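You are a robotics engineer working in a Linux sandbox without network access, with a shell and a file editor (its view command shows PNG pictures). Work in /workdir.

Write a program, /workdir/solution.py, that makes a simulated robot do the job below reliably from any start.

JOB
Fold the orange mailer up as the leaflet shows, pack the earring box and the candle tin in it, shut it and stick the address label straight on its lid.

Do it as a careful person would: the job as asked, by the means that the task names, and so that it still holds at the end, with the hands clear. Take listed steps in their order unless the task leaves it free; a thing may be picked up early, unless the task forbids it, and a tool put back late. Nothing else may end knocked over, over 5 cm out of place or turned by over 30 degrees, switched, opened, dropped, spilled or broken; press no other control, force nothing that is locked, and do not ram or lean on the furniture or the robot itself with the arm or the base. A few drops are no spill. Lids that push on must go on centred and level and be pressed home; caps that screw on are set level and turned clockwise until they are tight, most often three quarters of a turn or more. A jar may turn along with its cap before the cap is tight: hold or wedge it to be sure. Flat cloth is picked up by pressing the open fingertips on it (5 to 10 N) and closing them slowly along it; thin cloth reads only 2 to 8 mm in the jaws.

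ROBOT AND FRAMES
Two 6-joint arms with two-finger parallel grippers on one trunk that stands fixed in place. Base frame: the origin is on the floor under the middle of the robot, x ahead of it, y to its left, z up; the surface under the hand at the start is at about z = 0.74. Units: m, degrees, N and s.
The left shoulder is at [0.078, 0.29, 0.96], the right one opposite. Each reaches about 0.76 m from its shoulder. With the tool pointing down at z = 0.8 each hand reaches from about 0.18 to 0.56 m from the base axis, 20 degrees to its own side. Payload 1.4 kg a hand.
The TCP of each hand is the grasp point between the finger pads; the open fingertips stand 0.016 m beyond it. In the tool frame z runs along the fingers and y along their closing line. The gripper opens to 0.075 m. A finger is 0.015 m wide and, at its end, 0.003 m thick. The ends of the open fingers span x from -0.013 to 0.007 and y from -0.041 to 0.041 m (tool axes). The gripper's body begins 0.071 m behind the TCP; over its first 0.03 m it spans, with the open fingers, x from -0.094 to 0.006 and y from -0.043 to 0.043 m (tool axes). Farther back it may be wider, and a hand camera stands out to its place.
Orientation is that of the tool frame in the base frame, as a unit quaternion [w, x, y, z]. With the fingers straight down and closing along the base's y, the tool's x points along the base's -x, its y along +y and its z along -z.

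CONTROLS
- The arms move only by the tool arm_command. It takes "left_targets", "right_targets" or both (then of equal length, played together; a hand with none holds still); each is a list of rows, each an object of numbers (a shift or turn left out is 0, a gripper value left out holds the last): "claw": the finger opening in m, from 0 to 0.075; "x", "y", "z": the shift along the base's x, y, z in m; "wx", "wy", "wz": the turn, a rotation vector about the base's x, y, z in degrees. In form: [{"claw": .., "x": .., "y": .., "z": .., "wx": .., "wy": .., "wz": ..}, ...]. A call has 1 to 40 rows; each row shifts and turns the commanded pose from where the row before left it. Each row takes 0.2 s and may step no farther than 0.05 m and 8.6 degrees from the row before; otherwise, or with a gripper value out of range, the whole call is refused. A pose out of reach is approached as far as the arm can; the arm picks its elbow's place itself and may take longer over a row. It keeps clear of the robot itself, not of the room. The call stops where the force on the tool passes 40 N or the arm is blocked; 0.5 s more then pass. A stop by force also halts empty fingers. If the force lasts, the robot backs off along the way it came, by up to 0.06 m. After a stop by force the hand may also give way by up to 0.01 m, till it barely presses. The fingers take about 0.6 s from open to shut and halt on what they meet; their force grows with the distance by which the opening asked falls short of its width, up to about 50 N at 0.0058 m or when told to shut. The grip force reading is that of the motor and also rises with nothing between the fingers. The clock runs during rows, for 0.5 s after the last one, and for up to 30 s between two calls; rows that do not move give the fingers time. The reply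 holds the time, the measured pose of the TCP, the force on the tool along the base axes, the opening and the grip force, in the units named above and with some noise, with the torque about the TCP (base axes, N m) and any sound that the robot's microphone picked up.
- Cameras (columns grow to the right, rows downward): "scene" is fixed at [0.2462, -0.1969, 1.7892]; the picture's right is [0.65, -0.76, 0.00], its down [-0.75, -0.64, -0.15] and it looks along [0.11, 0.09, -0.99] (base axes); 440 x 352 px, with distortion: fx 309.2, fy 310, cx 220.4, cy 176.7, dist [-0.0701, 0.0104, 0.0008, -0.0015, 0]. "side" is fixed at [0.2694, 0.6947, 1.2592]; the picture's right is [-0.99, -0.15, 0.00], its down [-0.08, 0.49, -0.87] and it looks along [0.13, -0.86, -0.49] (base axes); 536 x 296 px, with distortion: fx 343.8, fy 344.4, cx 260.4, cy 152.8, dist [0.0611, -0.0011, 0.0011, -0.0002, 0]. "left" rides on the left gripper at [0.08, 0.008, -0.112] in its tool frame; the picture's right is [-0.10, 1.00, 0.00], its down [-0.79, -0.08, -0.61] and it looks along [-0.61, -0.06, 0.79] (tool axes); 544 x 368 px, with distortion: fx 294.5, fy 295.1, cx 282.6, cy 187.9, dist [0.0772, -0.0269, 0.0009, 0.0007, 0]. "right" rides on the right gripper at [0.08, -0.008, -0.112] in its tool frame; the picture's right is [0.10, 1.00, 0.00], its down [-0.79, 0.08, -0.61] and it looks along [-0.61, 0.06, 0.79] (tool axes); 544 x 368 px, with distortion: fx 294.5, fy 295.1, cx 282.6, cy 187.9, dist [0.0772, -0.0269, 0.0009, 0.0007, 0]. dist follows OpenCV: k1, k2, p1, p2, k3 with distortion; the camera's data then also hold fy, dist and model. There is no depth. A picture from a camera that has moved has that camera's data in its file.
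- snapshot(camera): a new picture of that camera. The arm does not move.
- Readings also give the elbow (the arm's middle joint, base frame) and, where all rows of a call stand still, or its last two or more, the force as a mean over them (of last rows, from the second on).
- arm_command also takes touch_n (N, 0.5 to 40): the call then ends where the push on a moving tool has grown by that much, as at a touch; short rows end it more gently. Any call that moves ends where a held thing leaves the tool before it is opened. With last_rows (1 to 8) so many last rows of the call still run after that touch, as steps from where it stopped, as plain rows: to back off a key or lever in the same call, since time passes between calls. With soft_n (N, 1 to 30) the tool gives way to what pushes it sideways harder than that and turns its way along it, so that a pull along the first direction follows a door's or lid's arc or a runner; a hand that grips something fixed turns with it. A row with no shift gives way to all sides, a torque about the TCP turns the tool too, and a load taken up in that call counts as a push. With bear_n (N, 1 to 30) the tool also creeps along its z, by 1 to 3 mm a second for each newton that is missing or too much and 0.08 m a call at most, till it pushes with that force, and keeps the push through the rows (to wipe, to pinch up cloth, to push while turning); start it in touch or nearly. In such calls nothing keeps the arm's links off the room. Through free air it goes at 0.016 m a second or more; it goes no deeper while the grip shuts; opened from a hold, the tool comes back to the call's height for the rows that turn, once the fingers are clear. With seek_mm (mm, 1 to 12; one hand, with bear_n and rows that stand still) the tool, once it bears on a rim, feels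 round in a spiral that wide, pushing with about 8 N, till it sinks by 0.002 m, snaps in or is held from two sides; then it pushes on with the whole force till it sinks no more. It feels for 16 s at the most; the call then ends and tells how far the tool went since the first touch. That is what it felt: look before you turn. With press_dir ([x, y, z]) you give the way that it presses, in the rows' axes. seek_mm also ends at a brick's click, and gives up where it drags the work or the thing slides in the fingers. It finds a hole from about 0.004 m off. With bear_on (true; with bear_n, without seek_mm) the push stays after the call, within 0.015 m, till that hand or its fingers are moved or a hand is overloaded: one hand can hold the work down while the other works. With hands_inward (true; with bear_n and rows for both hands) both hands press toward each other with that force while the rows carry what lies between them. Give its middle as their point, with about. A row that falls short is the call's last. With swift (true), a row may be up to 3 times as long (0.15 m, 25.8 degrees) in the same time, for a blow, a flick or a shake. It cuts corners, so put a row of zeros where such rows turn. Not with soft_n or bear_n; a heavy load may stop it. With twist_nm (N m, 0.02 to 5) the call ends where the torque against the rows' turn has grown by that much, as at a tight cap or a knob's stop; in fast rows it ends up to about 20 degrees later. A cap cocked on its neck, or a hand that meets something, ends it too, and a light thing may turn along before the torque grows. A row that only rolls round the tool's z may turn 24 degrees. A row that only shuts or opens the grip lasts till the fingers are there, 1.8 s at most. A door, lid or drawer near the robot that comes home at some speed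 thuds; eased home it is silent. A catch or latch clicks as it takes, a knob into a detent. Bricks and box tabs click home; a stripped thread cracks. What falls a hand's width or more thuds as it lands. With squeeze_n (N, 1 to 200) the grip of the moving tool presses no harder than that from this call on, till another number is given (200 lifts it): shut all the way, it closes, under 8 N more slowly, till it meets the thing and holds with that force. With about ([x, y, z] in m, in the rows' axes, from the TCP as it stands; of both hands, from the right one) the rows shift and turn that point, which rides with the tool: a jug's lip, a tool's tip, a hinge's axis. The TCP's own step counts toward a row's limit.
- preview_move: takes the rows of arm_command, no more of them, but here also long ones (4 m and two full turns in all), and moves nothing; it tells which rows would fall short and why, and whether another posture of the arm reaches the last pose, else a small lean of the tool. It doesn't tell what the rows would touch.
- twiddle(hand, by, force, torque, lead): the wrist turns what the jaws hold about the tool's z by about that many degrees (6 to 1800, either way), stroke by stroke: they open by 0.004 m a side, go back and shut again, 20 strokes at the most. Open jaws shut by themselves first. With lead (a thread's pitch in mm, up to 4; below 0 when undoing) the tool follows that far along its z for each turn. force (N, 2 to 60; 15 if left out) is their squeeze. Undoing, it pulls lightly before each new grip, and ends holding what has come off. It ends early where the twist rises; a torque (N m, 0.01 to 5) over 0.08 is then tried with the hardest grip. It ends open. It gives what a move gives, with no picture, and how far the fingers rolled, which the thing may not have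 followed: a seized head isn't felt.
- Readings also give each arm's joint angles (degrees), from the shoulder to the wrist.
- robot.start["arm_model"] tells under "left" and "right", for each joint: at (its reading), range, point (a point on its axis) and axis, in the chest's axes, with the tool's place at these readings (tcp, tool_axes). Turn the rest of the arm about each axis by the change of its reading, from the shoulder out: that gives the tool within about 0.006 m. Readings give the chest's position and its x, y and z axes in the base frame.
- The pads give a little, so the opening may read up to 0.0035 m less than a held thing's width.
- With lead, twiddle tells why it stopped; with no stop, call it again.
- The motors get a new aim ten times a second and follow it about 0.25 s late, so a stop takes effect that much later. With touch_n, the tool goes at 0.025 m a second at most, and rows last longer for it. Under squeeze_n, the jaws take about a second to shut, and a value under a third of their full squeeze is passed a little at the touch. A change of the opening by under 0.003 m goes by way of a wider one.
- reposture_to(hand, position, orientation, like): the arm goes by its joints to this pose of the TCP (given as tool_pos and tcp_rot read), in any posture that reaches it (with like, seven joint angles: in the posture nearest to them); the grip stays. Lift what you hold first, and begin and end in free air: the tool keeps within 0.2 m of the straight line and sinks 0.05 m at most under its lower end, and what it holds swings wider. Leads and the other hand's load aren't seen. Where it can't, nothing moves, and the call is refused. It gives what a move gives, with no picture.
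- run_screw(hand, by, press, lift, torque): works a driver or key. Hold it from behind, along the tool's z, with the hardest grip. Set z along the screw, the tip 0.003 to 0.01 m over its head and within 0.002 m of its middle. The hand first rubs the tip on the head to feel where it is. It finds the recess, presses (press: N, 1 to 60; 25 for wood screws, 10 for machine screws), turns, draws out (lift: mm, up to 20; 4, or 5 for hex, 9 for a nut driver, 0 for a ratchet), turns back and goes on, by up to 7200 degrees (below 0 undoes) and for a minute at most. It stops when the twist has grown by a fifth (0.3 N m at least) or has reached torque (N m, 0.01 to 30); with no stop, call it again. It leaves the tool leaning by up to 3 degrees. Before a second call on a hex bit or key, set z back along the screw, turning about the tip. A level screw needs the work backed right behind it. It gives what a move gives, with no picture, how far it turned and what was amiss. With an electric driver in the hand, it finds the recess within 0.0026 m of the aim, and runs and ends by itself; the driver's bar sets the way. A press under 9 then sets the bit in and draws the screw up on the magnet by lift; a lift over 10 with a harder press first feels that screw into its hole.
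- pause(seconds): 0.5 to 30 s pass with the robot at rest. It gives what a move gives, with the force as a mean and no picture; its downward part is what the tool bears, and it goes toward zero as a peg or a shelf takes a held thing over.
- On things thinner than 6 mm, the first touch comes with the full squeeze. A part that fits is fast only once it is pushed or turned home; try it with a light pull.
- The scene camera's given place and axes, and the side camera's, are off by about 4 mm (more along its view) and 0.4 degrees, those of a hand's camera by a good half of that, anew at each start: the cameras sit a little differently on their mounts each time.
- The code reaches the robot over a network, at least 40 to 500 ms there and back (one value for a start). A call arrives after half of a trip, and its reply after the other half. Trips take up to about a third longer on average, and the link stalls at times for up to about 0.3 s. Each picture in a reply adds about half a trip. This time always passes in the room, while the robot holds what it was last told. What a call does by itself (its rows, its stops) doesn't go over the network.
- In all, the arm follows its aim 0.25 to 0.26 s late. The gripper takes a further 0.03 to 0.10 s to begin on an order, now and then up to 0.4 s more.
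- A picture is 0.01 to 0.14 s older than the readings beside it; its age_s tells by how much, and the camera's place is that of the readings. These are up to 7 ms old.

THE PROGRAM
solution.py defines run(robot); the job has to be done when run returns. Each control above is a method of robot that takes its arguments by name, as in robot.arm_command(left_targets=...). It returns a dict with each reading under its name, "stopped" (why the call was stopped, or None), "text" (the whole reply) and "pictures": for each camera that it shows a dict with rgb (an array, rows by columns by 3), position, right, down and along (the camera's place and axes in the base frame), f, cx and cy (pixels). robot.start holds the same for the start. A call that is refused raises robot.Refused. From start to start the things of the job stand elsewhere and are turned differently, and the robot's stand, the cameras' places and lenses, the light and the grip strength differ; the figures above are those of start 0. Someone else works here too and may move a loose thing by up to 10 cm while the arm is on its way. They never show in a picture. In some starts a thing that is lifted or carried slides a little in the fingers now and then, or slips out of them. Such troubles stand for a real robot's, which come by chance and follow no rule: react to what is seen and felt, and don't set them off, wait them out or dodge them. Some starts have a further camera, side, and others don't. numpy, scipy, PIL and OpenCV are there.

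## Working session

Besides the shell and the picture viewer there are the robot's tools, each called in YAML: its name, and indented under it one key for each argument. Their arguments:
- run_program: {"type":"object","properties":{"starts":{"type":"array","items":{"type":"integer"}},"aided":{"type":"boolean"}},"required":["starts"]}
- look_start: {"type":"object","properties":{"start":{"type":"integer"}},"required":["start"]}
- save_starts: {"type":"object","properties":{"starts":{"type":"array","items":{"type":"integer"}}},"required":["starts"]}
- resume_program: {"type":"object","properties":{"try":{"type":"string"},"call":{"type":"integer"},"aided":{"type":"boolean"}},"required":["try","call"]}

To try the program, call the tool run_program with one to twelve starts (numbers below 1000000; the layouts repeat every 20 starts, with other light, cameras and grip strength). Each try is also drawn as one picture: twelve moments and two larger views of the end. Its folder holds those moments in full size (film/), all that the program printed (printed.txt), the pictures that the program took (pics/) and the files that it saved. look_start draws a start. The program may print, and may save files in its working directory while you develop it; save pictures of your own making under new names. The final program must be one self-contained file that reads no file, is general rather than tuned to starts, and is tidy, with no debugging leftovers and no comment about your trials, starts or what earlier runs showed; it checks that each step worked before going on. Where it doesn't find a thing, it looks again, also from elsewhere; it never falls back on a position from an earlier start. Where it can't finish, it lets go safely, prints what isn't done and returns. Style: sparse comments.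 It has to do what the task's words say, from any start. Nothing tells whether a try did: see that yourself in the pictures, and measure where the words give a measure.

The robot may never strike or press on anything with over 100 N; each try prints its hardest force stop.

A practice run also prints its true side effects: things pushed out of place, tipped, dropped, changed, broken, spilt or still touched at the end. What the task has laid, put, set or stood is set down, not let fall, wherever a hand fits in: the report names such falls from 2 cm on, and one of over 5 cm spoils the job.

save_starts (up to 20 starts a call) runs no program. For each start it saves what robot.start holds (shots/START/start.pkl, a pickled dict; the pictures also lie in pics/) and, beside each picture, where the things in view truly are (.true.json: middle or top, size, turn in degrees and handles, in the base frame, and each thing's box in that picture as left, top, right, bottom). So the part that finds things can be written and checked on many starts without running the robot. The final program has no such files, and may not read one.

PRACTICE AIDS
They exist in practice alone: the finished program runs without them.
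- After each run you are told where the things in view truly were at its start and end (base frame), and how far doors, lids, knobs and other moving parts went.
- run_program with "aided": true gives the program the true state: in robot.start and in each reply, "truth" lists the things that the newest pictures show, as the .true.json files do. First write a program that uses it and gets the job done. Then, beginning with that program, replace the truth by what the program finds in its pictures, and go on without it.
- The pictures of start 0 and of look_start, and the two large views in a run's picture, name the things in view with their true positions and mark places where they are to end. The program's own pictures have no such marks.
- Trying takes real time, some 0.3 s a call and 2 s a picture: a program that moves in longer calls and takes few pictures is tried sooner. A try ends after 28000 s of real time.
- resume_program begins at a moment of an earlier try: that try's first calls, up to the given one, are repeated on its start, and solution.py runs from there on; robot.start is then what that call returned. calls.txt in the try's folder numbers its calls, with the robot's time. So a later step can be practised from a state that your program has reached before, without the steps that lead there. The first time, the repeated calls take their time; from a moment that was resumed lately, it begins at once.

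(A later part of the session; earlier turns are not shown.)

```bash
cd /workdir; cat src/hands.py; cat src/card.py
```

```text
from vision import *

# ---------------------------------------------------------------- moving and looking round the mailer

PARK = {h: Way((165, SIDE[h] * 230, 225), tilt(-90, 10), 40) for h in HANDS}
FLAT = dict({name: 0.0 for name in NAMES[1:]}, x=420, y=0, yaw=0, on_back=True)
SURVEY = {'left': [(420, 320, 0), (560, 220, 0), (330, 420, 0), (330, 150, 0), (560, 420, 0), (450, 0, 0)],
          'right': [(450, -300, 40), (570, -280, 40), (330, -300, 40), (450, -120, 40)]}
AIMS = np.array([tilt(*a) for a in np.random.default_rng(0).uniform((-220, -35, -45), (40, 40, 45), (4000, 3))])


class Moved(Trouble):
    pass


class Hands(Rig):
    """Waypoints are given in the mailer's frame for the right hand at work; with s = -1 they are mirrored."""

    def __init__(self, robot):
        super().__init__(robot)
        self.state, self.things, self.s = dict(FLAT), {}, 1
        self.room = self.scene = self.tape = None
        self.grips, self.packed = {}, {}

    # ------------------------------------------------ moves

    def roles(self):
        """The working hand and the other one."""
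        return HANDS[::-self.s]

    def placed(self, hand, way):
        """A hand that holds the mailer keeps to the pose at which it took it."""
        return (way if self.s > 0 else way.mirrored()).moved(*place(self.grips.get(hand, pose_of(self.state))))

    def clearance(self, taking=None):
        """A measure of a body's distance from all that stands about, except from goods being taken and their table."""
        boxes = TRUNK + panel_boxes(shape(self.state))
        boxes += [(rz(pose[2]), np.array([*pose[:2], 9]), np.array([28, 24, 9])) for n, pose in self.things.items()
                  if n in GOODS and n != taking]
        solids = stack(boxes)

        def clear(body):
            (x, y, z), radii = body[0].T, body[1]
            around = self.room.gaps(body[0]) if self.room else np.min([z - 80, 600 + 0.45 * z - x, y + 410], 0)
            return min(gap(body, solids), (np.minimum(around, z + 30 * bool(taking)) - radii).min())
        return clear

    def fly(self, goals, margin=20):
        """Free travel to waypoints in the world; a hand that is in the way is parked first."""
        clear = self.clearance()
        for hand in goals:
            arm = self.arms[hand]
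            out = Way(arm.tip(), arm.forward(arm.q)[1], arm.claw, speed=120).back(40)
            q, room = arm.inverse(out.p, out.R)
            if room > 3 and not arm.lost and clear(arm.body()) < min(8, clear(arm.body(q)) - 8):
                self.play_ways({hand: [out]})
        ends = {h: self.arms[h].laden(self.arms[h].inverse(w.p, w.R)[0], w.claw) for h, w in goals.items()}
        first = next(iter(goals))
        second = HANDS[first == 'left']
        if second not in self.grips and apart(ends[first], self.arms[second].body()) < 15:
            self.travel({second: PARK[second].but(claw=self.arms[second].claw)}, clear, margin)
        self.travel(goals, clear, margin)

    def play_ways(self, paths, settle=False, **options):
        stop = self.move(paths, **options)
        if stop:
            raise Trouble(f'a move was stopped: {stop}')
        if settle:
            self.settle(*[h for h, ways in paths.items() if h not in self.grips and not ways[-1].force.any()])

    def go(self, work=None, other=None):
        if self.tape is not None:
            return self.do(work and [work], other and [other])
        self.fly({h: self.placed(h, w) for h, w in zip(self.roles()[::-1], (other, work)) if w})

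    def do(self, work=None, other=None, **options):
        paths = {h: [self.placed(h, w) for w in ways] for h, ways in zip(self.roles(), (work, other)) if ways}
        if self.tape is None:
            return self.play_ways(paths, **options)
        for leg in range(max(map(len, paths.values()))):
            self.tape.append({h: ways[min(leg, len(ways) - 1)] for h, ways in paths.items()})

    def pinched(self, hand, what):
        if self.tape is None and self.arms[hand].opening < 1:
            raise Trouble(f'the {what} is not between the fingers')

    def recover(self, trouble):
        """Lets go and backs the hands out along their fingers, after setting down what they carry."""
        print(trouble)
        self.tape, self.grips, clear = None, {}, self.clearance()
        for hand, arm in self.arms.items():
            try:
                if arm.lost:
                    self.anchor(arm)
                here = Way(arm.tip(), arm.forward(arm.q)[1], arm.claw, speed=80)
                if arm.load and arm.load['width'] and not arm.dropped():
                    self.move({hand: [here.but(tip=(*here.tip[:2], 4), speed=25)]}, touch_n=8)
                    here = here.but(tip=arm.tip())
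                elif clear(arm.body()) > 15 and not arm.push.any():
                    arm.load = None
                    continue
                arm.load, here = None, here.but(claw=min(arm.opening + 24, 75) if arm.claw < 1 else arm.claw)
                self.move({hand: [here]}, hold=2, squeeze_n=200)
                self.move({hand: [here.back(60).by(z=10)]})
            except Trouble as further:
                print(further)

    def wait(self, seconds):
        if self.tape is None:
            self.call('pause', seconds=seconds)

    def expect(self, **angles):
        """Notes the creases' new angles; a name that ends in _ means the working hand's side."""
        self.state = {**self.state, **{self.crease(n): a for n, a in angles.items()}}
        if self.tape is not None:
            self.tape.append({'card': shape(self.state)})

    def crease(self, name):
        return name[:-1].replace('_', ' ') + '-+'[self.s > 0] if name.endswith('_') else name

    def angle(self, name):
        return self.state[self.crease(name)]

    # ------------------------------------------------ pictures

    def view(self, camera, slack=None):
        picture = self.call('snapshot', camera=camera)['pictures'][camera]
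        bodies = [a.body(claw=a.opening) for a in self.arms.values()]
        if camera == 'scene':
            return View(picture, *(self.scene or camera_of(picture)), bodies, slack or (0.5, 0.03))
        arm = self.arms[camera]
        return View(picture, *arm.camera(joints_of(arm, picture), arm.drag), bodies, slack or (0.7, 0.12))

    def vantages(self, hand, target, distances, other, ray=None, margin=45):
        """Free poses from which the hand's camera sees the target, those that look along the ray first."""
        arm, clear = self.arms[hand], self.clearance()
        rays = AIMS @ arm.lens[1] @ [0, -0.17, 0.985]
        order = np.argsort(-rays @ ray) if ray is not None else np.arange(len(rays))
        for k in order[rays[order, 2] < -0.5][:1500]:
            eye = target - np.interp(k % 7, (0, 6), distances) * rays[k]
            way = Way(eye - AIMS[k] @ (arm.lens[0] - TIP), AIMS[k], 75)
            q, room = arm.inverse(way.p, way.R, False)
            if room > 8:
                body = arm.body(q, 75)
                sight = np.linspace(eye, target, 12)[:-3], np.zeros(9)
                if min(clear(body), apart(body, other) + 10) > margin and apart(sight, other) > 10:
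                    yield way, q

    def watch(self, distances=(260, 360), **aims):
        """Points the hands' cameras along (target, ray). Returns the hands that got there."""
        goals = {}
        for hand, (target, ray) in aims.items():
            arm, other = self.arms[hand], self.arms[HANDS[hand == 'left']]
            there = goals.get(other.name, PARK[other.name] if other.name in aims else None)
            body = other.body(other.inverse(there.p, there.R)[0], 75) if there else other.body()
            options = list(islice(self.vantages(hand, np.array(target, float), distances, body, np.array(ray)), 6))
            if options:
                goals[hand] = min(options, key=lambda option: norm(option[1] - arm.q))[0]
        if goals:
            self.fly(goals)
            self.wait(0.5)
        return list(goals)

    def sweep(self, hand):
        """The fixed camera's view, then the hand's views of its part of the table."""
        yield self.view('scene')
        for spot in SURVEY[hand]:
            if self.watch((330, 420), **{hand: (spot, (0.3, 0, -1))}):
                yield self.view(hand)

    def judge(self, views, state, loose):
        """Fits a guess of the state. Returns its score, the state and the share of the edges that were found."""
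        slack = {n: 14 if n in loose else 4 if state[n] > 3 else 0.7 for n in NAMES[1:]}
        views = [copy.copy(v) for v in views]
        state = fit(views, state, dict(x=12, y=12, yaw=6), (22, 16, 11))[0]
        state, evidence = fit(views, state, dict(slack, x=8, y=8, yaw=4), (12, 8, 5, 3, 2))
        found, sought = sum(evidence['found'].values()), sum(evidence['sought'].values())
        return found - 0.6 * (sought - found) + match(views, state) / 100, state, found / (sought + 30)

    def look(self, *hands, before=None, loose=()):
        """Measures the mailer. Creases that should have changed since the state before may have stayed behind."""
        if self.tape is not None:
            return
        views, before = [self.view(camera) for camera in ('scene',) + hands], before or self.state
        changed = [n for n in NAMES[1:] if abs(self.state[n] - before[n]) > 14]
        standing = bool(self.state['back'] > 30 and self.state['lid'] < 40)
        loose = changed + [self.crease(n) for n in loose] + ['back'] * standing
        best = self.judge(views, self.state, loose)
        groups = [changed] * (len(changed) > 1) + [[n] for n in changed]
        changes = [{'back': self.state['back'] + sway} for sway in (-12, 12) if standing] + [before] * bool(changed)
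        changes += [{n: before[n] + share * (self.state[n] - before[n]) for n in group} for group in groups for share in (0, 0.5, 1)]
        for change in changes:
            if any(abs(best[1][n] - change[n]) > 6 for n in change if n in PANELS):
                rival = self.judge(views, {**best[1], **change}, loose)
                best = rival if rival[0] > best[0] + 12 else best
        for guess in (self.state, before)[:1 + bool(changed)]:
            if best[2] < 0.55:
                guess = find_mailer(views[0], guess, guess['yaw'] + np.arange(-60, 61, 6))
                best = max(best, self.judge(views, guess, loose), key=lambda b: b[0]) if guess else best
        if best[2] < 0.4:
            raise Trouble('the mailer does not look as it should')
        self.state = best[1]

    def inspect(self, before=None):
        """Looks at the mailer from both sides, with the hands free."""
        middle = place(pose_of(self.state))[1] + [0, 0, 30]
        self.look(*self.watch(**{h: (middle, (0.3, -0.6 * SIDE[h], -0.75)) for h in HANDS}), before=before)

    def confirm(self, *hands):
        """Makes sure, just before touching it, that the mailer is still in its place."""
        if self.tape is not None:
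            return
        known = self.state
        self.look(*hands)
        shift = pose_of(self.state) - pose_of(known)
        if norm(shift * [1, 1, 2]) > 14:
            raise Moved('the mailer has been moved')
        self.state = known

    # ------------------------------------------------ survey

    def locate_blank(self):
        for view in self.sweep('left'):
            state = find_mailer(view, FLAT, range(-180, 180, 5))
            if state:
                return fit([view], state, dict(x=20, y=20, yaw=10))[0]
        raise Trouble('the flat mailer is nowhere to be seen')

    def sights(self, hand):
        """Fits the hand's camera to the blank from widely different postures."""
        arm, R, t = self.arms[hand], *place(pose_of(self.state))
        ways, joints = zip(*islice(self.vantages(hand, t + R @ [0, 40, 0], (250, 400), self.arms[HANDS[hand == 'left']].body()), 120))
        distance, order = norm(np.array(joints)[:, None] - np.array(joints)), []
        while len(order) < min(10, len(ways)):
            order.append(distance[order].min(0).argmax() if order else distance.sum(0).argmin())
        found = []
        for k in sorted(order[:6], key=lambda k: joints[k][5]) + order[6:]:
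            self.fly({hand: ways[k]}, 35)
            self.wait(0.5)
            view = self.view(hand, (25, 5))
            evidence = fit([view], self.state, {}, (30, 22, 15, 10, 6, 4, 2.5, 2, 2))[1]
            if sum(evidence['found'].values()) > max(90, 0.7 * sum(evidence['sought'].values())):
                found.append((arm, arm.q.copy(), arm.drag.copy(), view, weight_of(evidence)))
            if len(found) == 6:
                break
        return found

    def survey(self):
        """Calibrates the arms and the fixed camera on the flat blank, and maps the table."""
        self.fly(PARK, 35)
        self.state = self.locate_blank()
        for _ in range(3):
            fixed, sights, first = [self.view('scene', (5, 0.4))], [], self.state
            self.room = Room(fixed, [], first, {})
            for hand in HANDS:
                sights.append(self.sights(hand))
                fixed.append(self.view('scene'))
                self.fly({hand: PARK[hand]}, 35)
            self.state = self.locate_blank()
            if norm(pose_of(self.state)[:2] - pose_of(first)[:2]) < 4 and min(map(len, sights)) >= 3:
                pose, misfit = calibrate(list(self.arms.values()), sights[0] + sights[1], pose_of(first))
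                if misfit < 2:
                    break
        else:
            raise Trouble('the cameras could not be calibrated on the mailer')
        self.state = posed(first, pose)
        fit(fixed[:1], self.state, {}, (22, 15, 8, 4, 2.5, 2))
        self.scene = fixed[0].p, fixed[0].R
        for view in fixed:
            view.p, view.R = self.scene
        others = [self.view(h) for h in self.watch((330, 420), **{h: (SURVEY[h][0], (0.3, 0, -1)) for h in HANDS})]
        fixed.append(self.view('scene'))
        self.room = Room(fixed, others, self.state, {})
        for name in GOODS + (LABEL,):
            self.seek(name, fixed[:2] + others)
        self.room = Room(fixed, others, self.state, self.things)

    def seek(self, name, views=()):
        """Finds a thing on the table, in the given views or else in new ones."""
        allowed = (GRID[..., 0] > self.room.front) & (GRID[..., 0] < 780) & (GRID[..., 1] > self.room.right)
        allowed &= (self.room.low < 30) | (self.room.tall < 30) if name == LABEL else GRID[..., 1] < 620
        found = [f for f in (find(view, name, allowed) for view in views) if f]
        fresh = self.sweep(HANDS[name == LABEL])
        while not found or max(f[1] for f in found) < 1.15:
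            view = next(fresh, None)
            if view is None:
                break
            found += filter(None, [find(view, name, allowed)])
        if not found:
            raise Trouble(f'the {name} is nowhere to be seen')
        self.things[name] = max(found, key=lambda f: f[1])[0]
from core import *

# ---------------------------------------------------------------- the mailer (x right, y toward the lid)

CARD = 3.0


def symmetric(half):
    return half + [(-x, y) for x, y in half[::-1]]


def _panels():
    """name: (parent, a point of its crease, the crease's axis, outline in the flat blank)"""
    ear = [(79.8, 55), (124.5, 55), (127, 57.5), (127, 91), (103, 105), (79.8, 107)]
    panels = {
        'base': (None, (0, 0), (0, 0), symmetric([(83.2, -51.5), (83.2, 51.5)])),
        'front': ('base', (0, -51.5), (-1, 0),
                  symmetric([(2, -98.7), (7.5, -101.5), (11, -109.5), (79.8, -109.5), (79.8, -51.5)])),
        'back': ('base', (0, 51.5), (1, 0), symmetric([(79.8, 51.5), (79.8, 109.3)])),
        'lid': ('back', (0, 109.3), (1, 0), symmetric([(72, 109.3), (72, 209)])),
        'flap': ('lid', (0, 209), (1, 0), symmetric([(67, 209), (67, 243), (65.5, 250), (61, 256.5), (54, 260), (48, 261)])),
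    }
    for s, end in ((1, '+'), (-1, '-')):
        for name, parent, x, outline in (
                ('outer', 'base', 83.2, [(83.2, -53), (141.2, -53), (141.2, 53), (83.2, 53)]),
                ('top', 'outer' + end, 141.2, [(141.2, -48.7), (148, -48.7), (148, 48.7), (141.2, 48.7)]),
                ('inner', 'top' + end, 148, [(148, -48.5), (204.5, -46), (204.5, -11), (207, -9), (207, 9), (204.5, 11),
                                             (204.5, 46), (148, 48.5)]),
                ('front ear', 'front', 79.8, [(x, -y) for x, y in ear[::-1]]),
                ('back ear', 'back', 79.8, ear),
                ('wing', 'lid', 72, [(72, 111), (80, 112.5), (88, 116), (97, 122.5), (105, 131), (113, 142), (121, 154),
                                     (121, 185), (72, 201.5)])):
            panels[name + end] = parent, (s * x, 0), (0, -s), [(s * x, y) for x, y in outline[::s]]
    return {n: (p, np.r_[o, CARD / 2], np.r_[a, 0.0], np.c_[np.array(v), np.full(len(v), CARD / 2)])
            for n, (p, o, a, v) in panels.items()}


PANELS = _panels()
NAMES = list(PANELS)


def fold(angles, R=EYE, t=np.zeros(3)):
    """Each panel's rotation and shift from the flat blank, for these crease angles and this pose of the base."""
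    frames = {'base': (R, t)}
    for name, (parent, origin, axis, _) in PANELS.items():
        if parent:
            Rp, tp = frames[parent]
            Rc = Rp @ turn(axis * angles[name]) if angles.get(name) else Rp
            frames[name] = Rc, tp + (Rp - Rc) @ origin
    return frames


def panel_boxes(frames):
    """Bounding boxes (axes, centre, half size) of the panels."""
    boxes = []
    for name, (R, t) in frames.items():
        low, high = PANELS[name][3].min(0), PANELS[name][3].max(0)
        boxes.append((R, R @ (low + high) / 2 + t, (high - low + [0, 0, CARD]) / 2))
    return boxes
```

```bash
cd /workdir; cat src/plan.py; cat dev/wrap.py dev/rp.py dev/lk.py dev/build.py dev/sub.py
```

```text
from hands import *

# ---------------------------------------------------------------- making room for a step

AMPLE, ENOUGH = 30, 14
POSES = np.array(list(product(range(300, 541, 20), range(-220, 221, 20), range(-40, 41, 10))), float)
DETOURS = np.array(list(product(range(-120, 121, 15), range(-120, 121, 15), [0])), float)
PINS = [(x, y, 3) for x, y in [(0, 235), (0, 150), (0, 60)] + symmetric([(60, -85), (170, 0), (85, 0), (60, 80), (85, 165)])]
LINKS = 11
SLIM = np.r_[np.tile([0, 4, 8, 8, 8, 8, 8, 14, 14, 14, 14], 2), [9] * 12, [3] * 8, 16, 4, 4, 2, [-3] * 8]


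class Planner(Hands):
    """Rehearses a step without moving, finds where the mailer has to stand for it, and takes it there."""

    def rehearse(self, s, *stages):
        """The moments of these stages in the mailer's frame (waypoints, edges, panels), and the state they leave."""
        kept = self.state, self.s, self.grips
        self.state, self.s, self.grips, moments = posed(self.state, (0, 0, 0)), s, {}, []
        for stage in stages:
            self.tape, ways = [{'card': shape(self.state)}], {}
            stage()
            for entry in self.tape:
                if 'card' in entry:
                    panels = stack(panel_boxes(entry['card']))
                    moments.append(({}, rim_of(entry['card'])[0][::5], panels))
                else:
                    ways = {**ways, **entry}
                    moments.append((ways, None, panels))
        outcome, self.tape = posed(self.state, pose_of(kept[0])), None
        self.state, self.s, self.grips = kept
        return moments, outcome

    def margins(self, moment, R, t):
        """How far the moment stays from each limit with the mailer in this place."""
        ways, rim, panels = moment
        if not ways:
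            points = rim @ R.T + t
            yield min(self.room.gaps(points).min(), points[:, 0].min() - 140, t[0] - self.room.front - 20)
        bodies = []
        for hand, way in ways.items():
            arm = self.arms[hand]
            q, room = arm.inverse(R @ way.p + t, R @ way.R, False)
            yield 2 * room
            pushed = q + arm.give(q, R @ way.force) if way.force.any() else q
            if pushed is not q:
                yield 2 * min((pushed - LIMITS[:, 0]).min(), (LIMITS[:, 1] - pushed).min())
            if way.force[2] < -2:
                yield 2 * ((R @ way.tip + t)[0] - self.room.front)
            centres, radii = arm.body(q, way.claw)
            links = centres[-LINKS:], radii[-LINKS:]
            yield min(self.room.gaps(centres, radii).min(), gap((centres, radii), TRUNK_BOXES), (links[0][:, 2] - links[1]).min()) + 6
            yield gap(((links[0] - t) @ R, links[1]), panels) + 16
            bodies.append((centres, radii) if pushed is q or len(ways) < 2 else arm.body(pushed, way.claw))
        if len(bodies) == 2:
            yield apart(*[(centres, radii - SLIM) for centres, radii in bodies]) + 8

    def leeway(self, moments, pose, floor=-np.inf):
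        """The least margin of all moments; the search ends once it is down to the floor."""
        R, t, least = *place(pose), AMPLE
        for k, moment in enumerate(moments):
            for margin in self.margins(moment, R, t):
                least = min(least, margin)
                if least <= floor:
                    moments.insert(0, moments.pop(k))
                    return least
        return least

    def best_pose(self, moments, yaw):
        here, poses = pose_of(self.state), POSES + [0, 0, yaw]
        costs = (0.015 * norm(poses[:, :2] - here[:2]) + 0.03 * np.abs(wrap(poses[:, 2] - here[2]))
                 + 0.05 * norm(POSES[:, :2] - (400, 20)) + 0.12 * np.abs(POSES[:, 2]))
        best = -60, here
        for k in np.argsort(costs):
            if AMPLE - costs[k] > best[0]:
                score = self.leeway(moments, poses[k], best[0] + costs[k]) - costs[k]
                best = (score, poses[k]) if score > best[0] + 1e-6 else best
        return best

    def arrange(self, stages, plans):
        """Picks one of the plans (side, usual yaw) and clears the way for the stages."""
        tapes = [self.rehearse(s, *stages)[0] for s, _ in plans]
        choice, target = None, None
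        for stroke in range(7):
            here = pose_of(self.state)
            now = [self.leeway(moments, here) for moments in tapes]
            if max(now) >= ENOUGH or stroke == 6 or not self.handles(here):
                break
            if choice is None:
                found = [self.best_pose(moments, yaw) for moments, (_, yaw) in zip(tapes, plans)]
                choice = np.argmax([score for score, _ in found])
                target = found[choice][1]
            if max(now) >= 0.7 * self.leeway(tapes[choice], target) - 1 - stroke:
                break
            path = self.glide(target)
            self.make_room([(tapes[choice], target)] + [(self.rehearse(1, self.expect)[0], pose) for pose in path])
            self.shove(path)
        if max(now) < -4:
            raise Trouble('the mailer cannot be brought within reach')
        self.make_room([(tapes[np.argmax(now)], here)])
        self.s = plans[np.argmax(now)][0]

    def glide(self, target):
        """A smooth chain of poses to the target that keeps the mailer off the things around it."""
        here, rim = pose_of(self.state), rim_of(shape(posed(self.state, (0, 0, 0))))[0][::7]
        change = np.r_[target[:2] - here[:2], wrap(target[2] - here[2])]
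        count = int(max(norm(change[:2]) / 25, abs(change[2]) / 8)) + 1
        costs, paths = np.zeros(1), here[None, None]
        for k in range(1, count + 1):
            poses = here + change * k / count + (DETOURS if k < count else np.zeros((1, 3)))
            points = rim @ rz(poses[0, 2]).T + poses[:, None] * [1, 1, 0]
            gaps = np.min([self.room.gaps(points.reshape(-1, 3)).reshape(len(poses), -1).min(1),
                           points[..., 0].min(1) - 130, poses[:, 0] - self.room.front - 30], 0)
            total = costs[:, None] + norm(paths[:, -1, None, :2] - poses[:, :2]) ** 2 + 30 * np.maximum(25 - gaps, 0) ** 2
            costs, paths = total.min(0), np.concatenate([paths[total.argmin(0)], poses[:, None]], 1)
        return paths[0]

    # ------------------------------------------------ moving the mailer

    def take_front(self, x=-44, pitch=24):
        """The other hand pinches the front wall. Returns its waypoint."""
        hand, slope = self.roles()[1], 1 / np.tan(np.radians(self.state['front']))
        hold = Way((x, -52, 30 if self.packed else 19), tilt(90 * np.sign(x), pitch), 0, speed=60)
        self.go(other=hold.back(68, claw=46).by(y=-36 * slope))
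        self.confirm()
        self.do(other=[hold.by(y=-33 * slope, z=14, claw=46, speed=100), hold.by(y=-30 * slope, claw=46)], settle=True)
        self.grips[hand] = pose_of(self.state)
        self.do(other=[hold], hold=3)
        self.pinched(hand, 'front wall')
        self.expect(front=89)
        return hold

    def leave_front(self, hold):
        self.do(other=[hold, hold.by(y=-5, claw=38)], hold=2)
        self.do(other=[hold.back(72, claw=38, speed=120).by(y=-8)])
        self.grips = {}
        self.expect(front=88 if max(self.state['top+'], self.state['top-']) > 60 else 68)

    def take_flat(self, right, left):
        """Both hands press a closed fingertip on the blank."""
        self.go(right.by(z=50), left.by(z=50))
        self.confirm()
        self.do([right.by(z=10)], [left.by(z=10)])
        self.do(*[[pin.but(speed=30), pin.but(force=(0, 0, -5), speed=40)] for pin in (right, left)])

    def handles(self, pose):
        """The ways to get hold of the mailer: side, merit and the stage that does it."""
        if self.state['lid'] > 40:
            return []
        if not self.state['on_back']:
            return [(s, 0, partial(self.take_front, x, pitch)) for s in (1, -1) for x in (-44, 44) for pitch in (8, 24, 36)]

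        def pin(hand, spot):
            reach = (place(pose)[0] @ spot + place(pose)[1] - SHOULDER * [1, SIDE[hand], 1])[:2]
            return Way(spot, tilt(heading(reach) - 90 - pose[2], np.clip(0.17 * (norm(reach) - 360), 10, 40)), 2)

        pins = [spot for spot in PINS if self.state['back'] < 12 or spot[1] > 140]
        return [(1, min(norm(np.subtract(a, b)), 260) / 20, partial(self.take_flat, pin('right', a), pin('left', b)))
                for a in pins for b in pins if norm(np.subtract(a, b)) > (160 if len(pins) > 5 else 100)]

    def shove(self, path):
        """Moves the mailer as far along the path as one hold allows."""
        best = 1, -np.inf, None
        for s, merit, take in self.handles(path[len(path) // 2]):
            moments = self.rehearse(s, take)[0]
            holding = [m for m in moments if m[0]][-1:]
            least, count = self.leeway([m for m in moments if m[0]], path[0], 2), 1
            while least > 2 and count < len(path) and (margin := self.leeway(holding, path[count], 2)) > 2:
                least, count = min(least, margin), count + 1
            if (count, merit + least) > best[:2] and count > 1:
                best = count, merit + least, (s, take, holding[0][0])
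        if not best[2]:
            raise Trouble('the mailer cannot be got hold of')
        self.s, take, ways = best[2]
        hold, path = take(), path[:best[0]]
        paths = {hand: [way.moved(*place(pose)).but(speed=70) for pose in path] for hand, way in ways.items()}
        for hand, row in paths.items():
            for a, b in zip(row, row[1:]):
                b.force = ways[hand].force - 0.5 * ways[hand].force[2] * (b.tip - a.tip) / max(norm(b.tip - a.tip), 5)
        self.play_ways({hand: row[1:] for hand, row in paths.items()})
        self.state = posed(self.state, path[-1])
        if hold:
            self.grips = {self.roles()[1]: path[-1]}
            self.leave_front(hold)
        else:
            self.play_ways({hand: [row[-1].but(speed=40), row[-1].by(z=50, speed=150)] for hand, row in paths.items()})
        self.inspect()

    # ------------------------------------------------ moving the goods

    def swept(self, uses):
        """Places (x, y, radius) that the card and the hands pass low over the table."""
        places = []
        for moments, pose in uses:
            R, t = place(pose)
            for ways, rim, _ in moments:
                bodies = [self.arms[h].body(self.arms[h].inverse(R @ w.p + t, R @ w.R, False)[0], w.claw) for h, w in ways.items()]
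                for centres, radii in bodies or [(rim @ R.T + t, np.zeros(len(rim)))]:
                    places.append(np.c_[centres[:, :2], radii][centres[:, 2] - radii < 35])
        return np.vstack(places)

    def make_room(self, uses):
        """Sets aside those goods that lie where the mailer or the hands will pass."""
        places = self.swept(uses)
        for name in GOODS:
            if name in self.things and (norm(places[:, :2] - self.things[name][:2]) - places[:, 2]).min() < 48:
                self.set_aside(name, places)

    def ease(self, hand, way, name):
        """The margin of a grip on one of the goods and of the approach to it."""
        arm, clear, least = self.arms[hand], self.clearance(name), AMPLE
        for w in (way, way.by(z=38), way.back(80)):
            q, room = arm.inverse(w.p, w.R, False)
            least = min(least, 2 * room, clear(arm.body(q, w.claw)) + 6 if room > 1 else -99)
        return least

    def grips_on(self, name, pitches, lengthwise=False):
        """The grips on one of the goods, the easiest first: margin, hand, waypoint and the width between the fingers."""
        x, y, yaw = self.things[name]
        across = [(yaw - 90, 40), (yaw + 90, 40)] + [(yaw, 56), (yaw + 180, 56)] * lengthwise
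        options = []
        for hand, pitch, (az, width) in product(HANDS, pitches, product(range(-180, 180, 15), [47]) if name == TIN else across):
            way = Way((x, y, 4), tilt(az, pitch), min(width + 25, 75))
            twist = abs(wrap(az + 90 - heading(way.tip - SHOULDER * [1, SIDE[hand], 1])))
            effort = 0.04 * twist + 0.1 * abs(pitch - 20) + 6 * (hand == 'right') + 4 * (width > 50)
            options.append((self.ease(hand, way, name) - effort, hand, way, width))
        return sorted(options, key=lambda option: -option[0])

    def pick(self, name, hand, way, width):
        """Takes hold of one of the goods, after a last look from just above it."""
        arm, known = self.arms[hand], self.things[name]
        self.fly({hand: way.back(80)})
        self.wait(0.5)
        found = find(self.view(hand), name, norm(GRID[..., :2] - known[:2]) < 25)
        spin = wrap(2 * (found[0][2] - known[2])) / 2 if found and name == BOX else 0
        if not found or found[1] < 0.8 or norm(found[0][:2] - known[:2]) > 20 or abs(spin) > 15:
            raise Moved(f'the {name} is not where it was')
        way = way.but(tip=(*found[0][:2], 4), R=rz(spin) @ way.R)
        self.play_ways({hand: [way.back(28, speed=120)]}, settle=True)
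        self.play_ways({hand: [way.but(speed=45)]})
        self.play_ways({hand: [way.but(claw=0)]}, hold=5, squeeze_n=20)
        if abs(arm.opening + 1 - width) > 5:
            raise Trouble(f'the {name} is not between the fingers')
        arm.load = dict(ahead=8, radius=30, width=arm.opening)
        del self.things[name]
        self.play_ways({hand: [way.by(z=38, claw=0, speed=100)]})

    def put(self, name, hand, way):
        """Sets down what the hand carries at this waypoint."""
        arm = self.arms[hand]
        self.play_ways({hand: [way.by(z=20, claw=0, speed=120)]}, settle=True)
        if arm.dropped():
            raise Trouble(f'the {name} has slipped out')
        self.play_ways({hand: [way.but(claw=0, force=(0, 0, -2), speed=35)]})
        way, arm.load = way.but(claw=arm.opening + 9), None
        self.play_ways({hand: [way]}, hold=3)
        self.play_ways({hand: [way.by(z=25, speed=80), way.back(40, speed=120).by(z=55)]}, squeeze_n=200)

    def spot_for(self, name, hand, way, width, places):
        """A waypoint at which the hand can leave one of the goods clear of these places and easy to take again."""
        taken = np.vstack([places, self.swept([(self.rehearse(1, self.expect)[0], pose_of(self.state))])]
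                          + [(*self.things[n][:2], 45) for n in GOODS if n != name and n in self.things])
        cells = GRID[::6, ::6][cv2.erode(self.room.bare.astype(np.uint8), disc(15))[::6, ::6] > 0]
        cells = cells[(cells[:, 0] > self.room.front + 45) & (norm(cells[:, :2] - SHOULDER[:2] * [1, SIDE[hand]]) < 620)]
        gaps = (norm(cells[:, None, :2] - taken[:, :2]) - taken[:, 2]).min(1)
        for cell in cells[np.argsort(norm(cells - [430, 400, 0]) - 6 * np.minimum(gaps, 85) + 1e4 * (gaps < 52))[:(gaps >= 52).sum()]]:
            az = heading(cell - SHOULDER * [1, SIDE[hand], 1]) - 90
            lengthwise = 45 * (width > 50)
            there = way.but(tip=cell + [0, 0, 4], R=rz(az + lengthwise - heading(way.R[:, 1]) + 180) @ way.R)
            if min(self.ease(hand, w, name) for w in (there, there.but(R=tilt(az - lengthwise, 25)))) > 12:
                return there, np.r_[cell[:2], az - lengthwise + 90]
        return None

    def set_aside(self, name, places):
        for _ in range(4):
            try:
                for margin, hand, way, width in self.grips_on(name, (10, 22, 34, 46), True)[:8]:
                    if margin > -15 and (spot := self.spot_for(name, hand, way, width, places)):
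                        break
                else:
                    return
                self.pick(name, hand, way, width)
                self.fly({hand: spot[0].by(z=38, claw=0)}, 12)
                self.put(name, hand, spot[0])
                self.things[name] = spot[1]
                return
            except Trouble as trouble:
                self.recover(trouble)
                self.seek(name)
        raise Trouble(f'the {name} could not be set aside')
import pickle,glob,os,time,traceback,sys
np.set_printoptions(suppress=True,precision=0,linewidth=220)
TRUE={'front wall':'front','back wall':'back','lid':'lid','tuck flap':'flap',**{a+' '+b:c+d for a,d in(('right','+'),('left','-')) for b,c in(('front ear','front ear'),('back ear','back ear'),('outer wall','outer'),('wall top','top'),('inner wall','inner'),('lid wing','wing'))}}
SHORT={n:{'front':'F','back':'B','lid':'L','flap':'T'}.get(n) or ''.join(w[0] for w in n.split())[:2].replace('fe','f').replace('be','b')+n[-1] for n in NAMES[1:]}
LOG=open('log.txt','w')
def log(*a): print(*a,file=LOG,flush=True)
def iv(v): return '('+' '.join('%.0f'%x for x in v)+')'
class Dev(Job):
    n=0; truth={}; t=0; seen=[]
    def call(s,control,**a):
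        r=Job.call(s,control,**a); s.n+=1; s.t=r.get('t',s.t)
        if 'truth' in r: s.truth={t['name']:t for t in r['truth']}
        notes=[l for l in r['text'].split('\n') if not l.startswith(('t:','left_','right_','chest','truth','stops so far','stopped')) and 'joints allow' not in l and l.strip()]
        if control!='snapshot' and (r['stopped'] or notes): log('  !',s.n,r['stopped'],*[x[:150] for x in notes])
        if control!='snapshot': s.reply=r
        return r
    def angles(s): return {v:s.truth['orange mailer '+k]['now'] for k,v in TRUE.items() if 'orange mailer '+k in s.truth}
    def true_pose(s):
        m=s.truth.get('orange mailer'); b=s.truth.get('orange mailer back wall')
        if not m: return None
        if m['tilt']>4 and b and b['centre'][2]<0.746 and (l:=s.truth.get('orange mailer lid')):
            d=np.subtract(l['centre'],b['centre'])[:2]; yaw=heading(d)-90
            return np.r_[np.array(b['centre'][:2])*1000-80.4*d/norm(d),yaw]
        return np.r_[np.array(m['centre'][:2])*1000,m['yaw']]
    shown={}
    def real(s,full=True):
        p=s.true_pose(); e=pose_of(s.state); m=s.truth.get('orange mailer')
        o='' if p is None else iv(np.r_[((p-e)*[1,1,0]@rz(e[2]))[:2],wrap(p[2]-e[2])])+(' t%d'%m['tilt'] if m['tilt']>2 else '')
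        return o+' '+' '.join('%s%.0f'%(SHORT[n],a) for n,a in s.angles().items() if abs(a-s.shown.get(n,0))>2.5 or full and abs(a)>2.5)
    def play_ways(s,paths,**k):
        try: Job.play_ways(s,paths,**k)
        finally:
            R,t=place(pose_of(s.state)); o=[]
            for h,w in paths.items():
                a=s.arms[h]; w=w[-1]; er=unturn(a.forward(a.q)[1]@w.R.T)@R; o.append('%s%s e%s F%s o%.1f'%(h[0],iv((w.tip-t)@R),iv((a.tip(w.finger)-w.tip)@R)+('r'+iv(er))*bool(norm(er)>1.5),iv(np.array(s.reply[h+'_wrist_force'])@R),a.opening))
            log('   ',s.n,*o,'|',s.real(False)); s.shown={**s.shown,**{n:a for n,a in s.angles().items() if abs(a-s.shown.get(n,0))>2.5}}
    def view(s,camera,slack=None):
        v=Job.view(s,camera,slack); s.pile={**getattr(s,'pile',{}),**s.truth}
        c=copy.copy(v); c.__dict__={k:x for k,x in v.__dict__.items() if k in('p','R','slack')}; s.seen=s.seen[-3:]+[(s.n,camera,c.__dict__,[a.body(claw=a.opening) for a in s.arms.values()])]
        return v
    def look(s,*hands,**k):
        if s.tape is not None: return
        guess=s.state; s.pile={}; t0=time.process_time()
        try: Job.look(s,*hands,**k)
        finally:
            s.truth=s.pile; A=s.angles(); p=s.true_pose()
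            pickle.dump((s.seen[-1-len(hands):],guess,k,s.state,A,p,s.s),open('look%03d.pkl'%s.n,'wb'))
            log('  LOOK',s.n,*[h[0] for h in hands],iv(pose_of(s.state)),'ob'*s.state['on_back'],' '.join('%s%.0f'%(SHORT[n],s.state[n]) for n in NAMES[1:] if abs(s.state[n])>2.5),'| true',s.real(),'| cpu %.1f'%(time.process_time()-t0))
    def seek(s,name,views=()):
        Job.seek(s,name,views); t=s.truth.get(name); log('  SEEK',s.n,name,iv(s.things[name]),t and iv([*np.array(t['centre'])*1000-TABLE,t['yaw'],t['tilt']]))
    def arrange(s,stages,plans):
        Job.arrange(s,stages,plans); log('  AT',s.n,iv(pose_of(s.state)),'s',s.s,'leeway %.0f'%s.leeway(s.rehearse(s.s,*stages)[0],pose_of(s.state)))
    def shove(s,path): log('  SHOVE',s.n,iv(path[0]),iv(path[-1])); Job.shove(s,path)
    def recover(s,trouble): log('  TROUBLE',s.n,trouble); Job.recover(s,trouble)
def run(robot):
    job=Dev(robot); first=0; start=int(re.search(r'start(\d+)',os.getcwd()).group(1))
    if RESUME:
        tr,first=RESUME[start] if isinstance(RESUME,dict) else RESUME
        class U(pickle.Unpickler):
            def find_class(s,m,n): return globals()[n] if n in('Arm','Room') else super().find_class(m,n)
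        d=pickle.load(open(f'/workdir/runs/{tr}_start{start}/job{first:02d}.pkl','rb'))
        for h,a in d.pop('arms').items(): job.arms[h].__dict__.update(a)
        room=d.pop('room'); job.room=Room.__new__(Room); job.room.__dict__.update(room); job.__dict__.update(d)
    try:
        for k,(name,chore) in enumerate(job.chores()):
            if k<first: continue
            if k:
                d={a:b for a,b in job.__dict__.items() if a not in('robot','text','seen')}; d['arms']={h:a.__dict__ for h,a in job.arms.items()}; d['room']=job.room.__dict__
                pickle.dump(d,open('job%02d.pkl'%k,'wb'))
            if k>LAST: break
            log('==',k,name,'call',job.n,'t %.0f cpu %.0f'%(job.t,time.process_time())); chore()
            if not k: log('  room',job.room.front,job.room.right)
        log('END',job.n,job.t); print('reached the end')
    except Trouble as trouble:
        job.recover(trouble); log('GAVE UP',name); print('gave up at',name)
    except Exception: traceback.print_exc(file=LOG); LOG.flush(); print('CRASH at',name)
"""offline replay helpers"""
import sys,pickle,glob,re,json; sys.path[:0]=['/workdir/src','/workdir/dev']
from task import *
import tools
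from mock import M
np.set_printoptions(suppress=True,precision=1,linewidth=200)
def job(run,k,cls=Job):
    n=int(run.split('start')[1]); d=pickle.load(open(f'/workdir/runs/{run}/job{k:02d}.pkl','rb'))
    m=M(pickle.load(open(f'/workdir/shots/0/start.pkl','rb'))); j=cls(m)
    for h,a in d.pop('arms').items(): j.arms[h].__dict__.update(a); m.P[h]=[*j.arms[h].sent,j.arms[h].claw]
    room=d.pop('room'); j.room=Room.__new__(Room); j.room.__dict__.update(room); j.__dict__.update(d); return j
def picfile(run,n,cam):
    """the k-th snapshot call's file"""
    calls=[l.split() for l in open(f'/workdir/runs/{run}/calls.txt') if l[0].isdigit()]
    shots=[int(c[0]) for c in calls if c[-1]=='snapshot']; files=[f for f in sorted(glob.glob(f'/workdir/runs/{run}/pics/*.png')) if '/000_' not in f]
    shots=shots[-len(files):]
    f=files[shots.index(n)]; assert cam in f,(f,cam); return f
def views(run,n):
    seen,guess,k,state,A,p,s=pickle.load(open(f'/workdir/runs/{run}/look{n:03d}.pkl','rb')); V=[]
    for c,cam,d,bodies in seen:
        v=View(tools.loadpic(picfile(run,c,cam)),d['p'],d['R'],bodies,(1,1)); v.slack=d['slack']; V.append(v)
    return V,guess,k,state,A,p,s
def draw(V,states,path='/workdir/v/a.png',scale=1):
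    ims=[]
    for v in V:
        im=cv2.resize(v.rgb.astype(np.uint8),None,fx=scale,fy=scale,interpolation=cv2.INTER_CUBIC)
        for st,col in zip(states,((0,255,0),(0,80,255),(255,0,255))):
            for n,(R,t) in shape(st).items():
                P=PANELS[n][3]@R.T+t
                if ((P-v.p)@v.R[:,2]).min()>15: cv2.polylines(im,[((v.project(P)+.5)*scale*8-4).astype(np.int32)],True,col,1,cv2.LINE_AA,3)
        ims.append(im)
    tools.montage(ims,len(ims),path)
"""re-run look() on saved looks: python dev/lk.py RUN.. ; prints those that are off"""
from rp import *
import os,time
def relook(run,n,j):
    V,guess,k,state,A,p,s=views(run,n); it=iter(V); j.view=lambda *a:next(it); j.state=guess; j.s=s
    try: j.look(*['left']*(len(V)-1),**k)
    except Trouble as t: return str(t),A,p,V
    return j.state,A,p,V
if __name__=='__main__':
  for run in sys.argv[1:]:
    j=job(run,max(int(f[-6:-4]) for f in glob.glob(f'/workdir/runs/{run}/job*.pkl'))); t0=time.process_time(); c=0
    for f in sorted(glob.glob(f'/workdir/runs/{run}/look*.pkl')):
        n=int(f[-7:-4]); st,A,p,V=relook(run,n,j); c+=1
        if isinstance(st,str): print(run,n,st); continue
        bad={k:(round(st[k]),round(a)) for k,a in A.items() if abs(st[k]-a)>7}
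        if bad: print(run,n,len(V),bad)
    print(run,c,'looks cpu %.0f'%(time.process_time()-t0))
"""build.py            -> plain solution.py
build.py LAST [RESUME] -> with the logging wrapper; RESUME e.g. "('056',3)" or "{17:('056',3)}" """
import re,sys
out=[]
for n in ('core','card','vision','hands','plan','task'):
    s=open(f'/workdir/src/{n}.py').read()
    s=re.sub(r'^from (core|card|vision|hands|plan) import \*\n+','',s,flags=re.M)
    out.append(s.rstrip('\n')+'\n')
s='\n\n'.join(out)
if len(sys.argv)>1: s+='\n\nLAST=%s; RESUME=%s\n'%(sys.argv[1],sys.argv[2] if len(sys.argv)>2 else None)+open('/workdir/dev/wrap.py').read()
open('/workdir/solution.py','w').write(s); compile(s,'s','exec'); print(s.count('\n'),'lines')
def sub(f,a,b,n=1):
    f='/workdir/src/'+f if '/' not in f else f
    s=open(f).read(); assert s.count(a)>=1,(f,a); open(f,'w').write(s.replace(a,b) if n==0 else s.replace(a,b,n))
```

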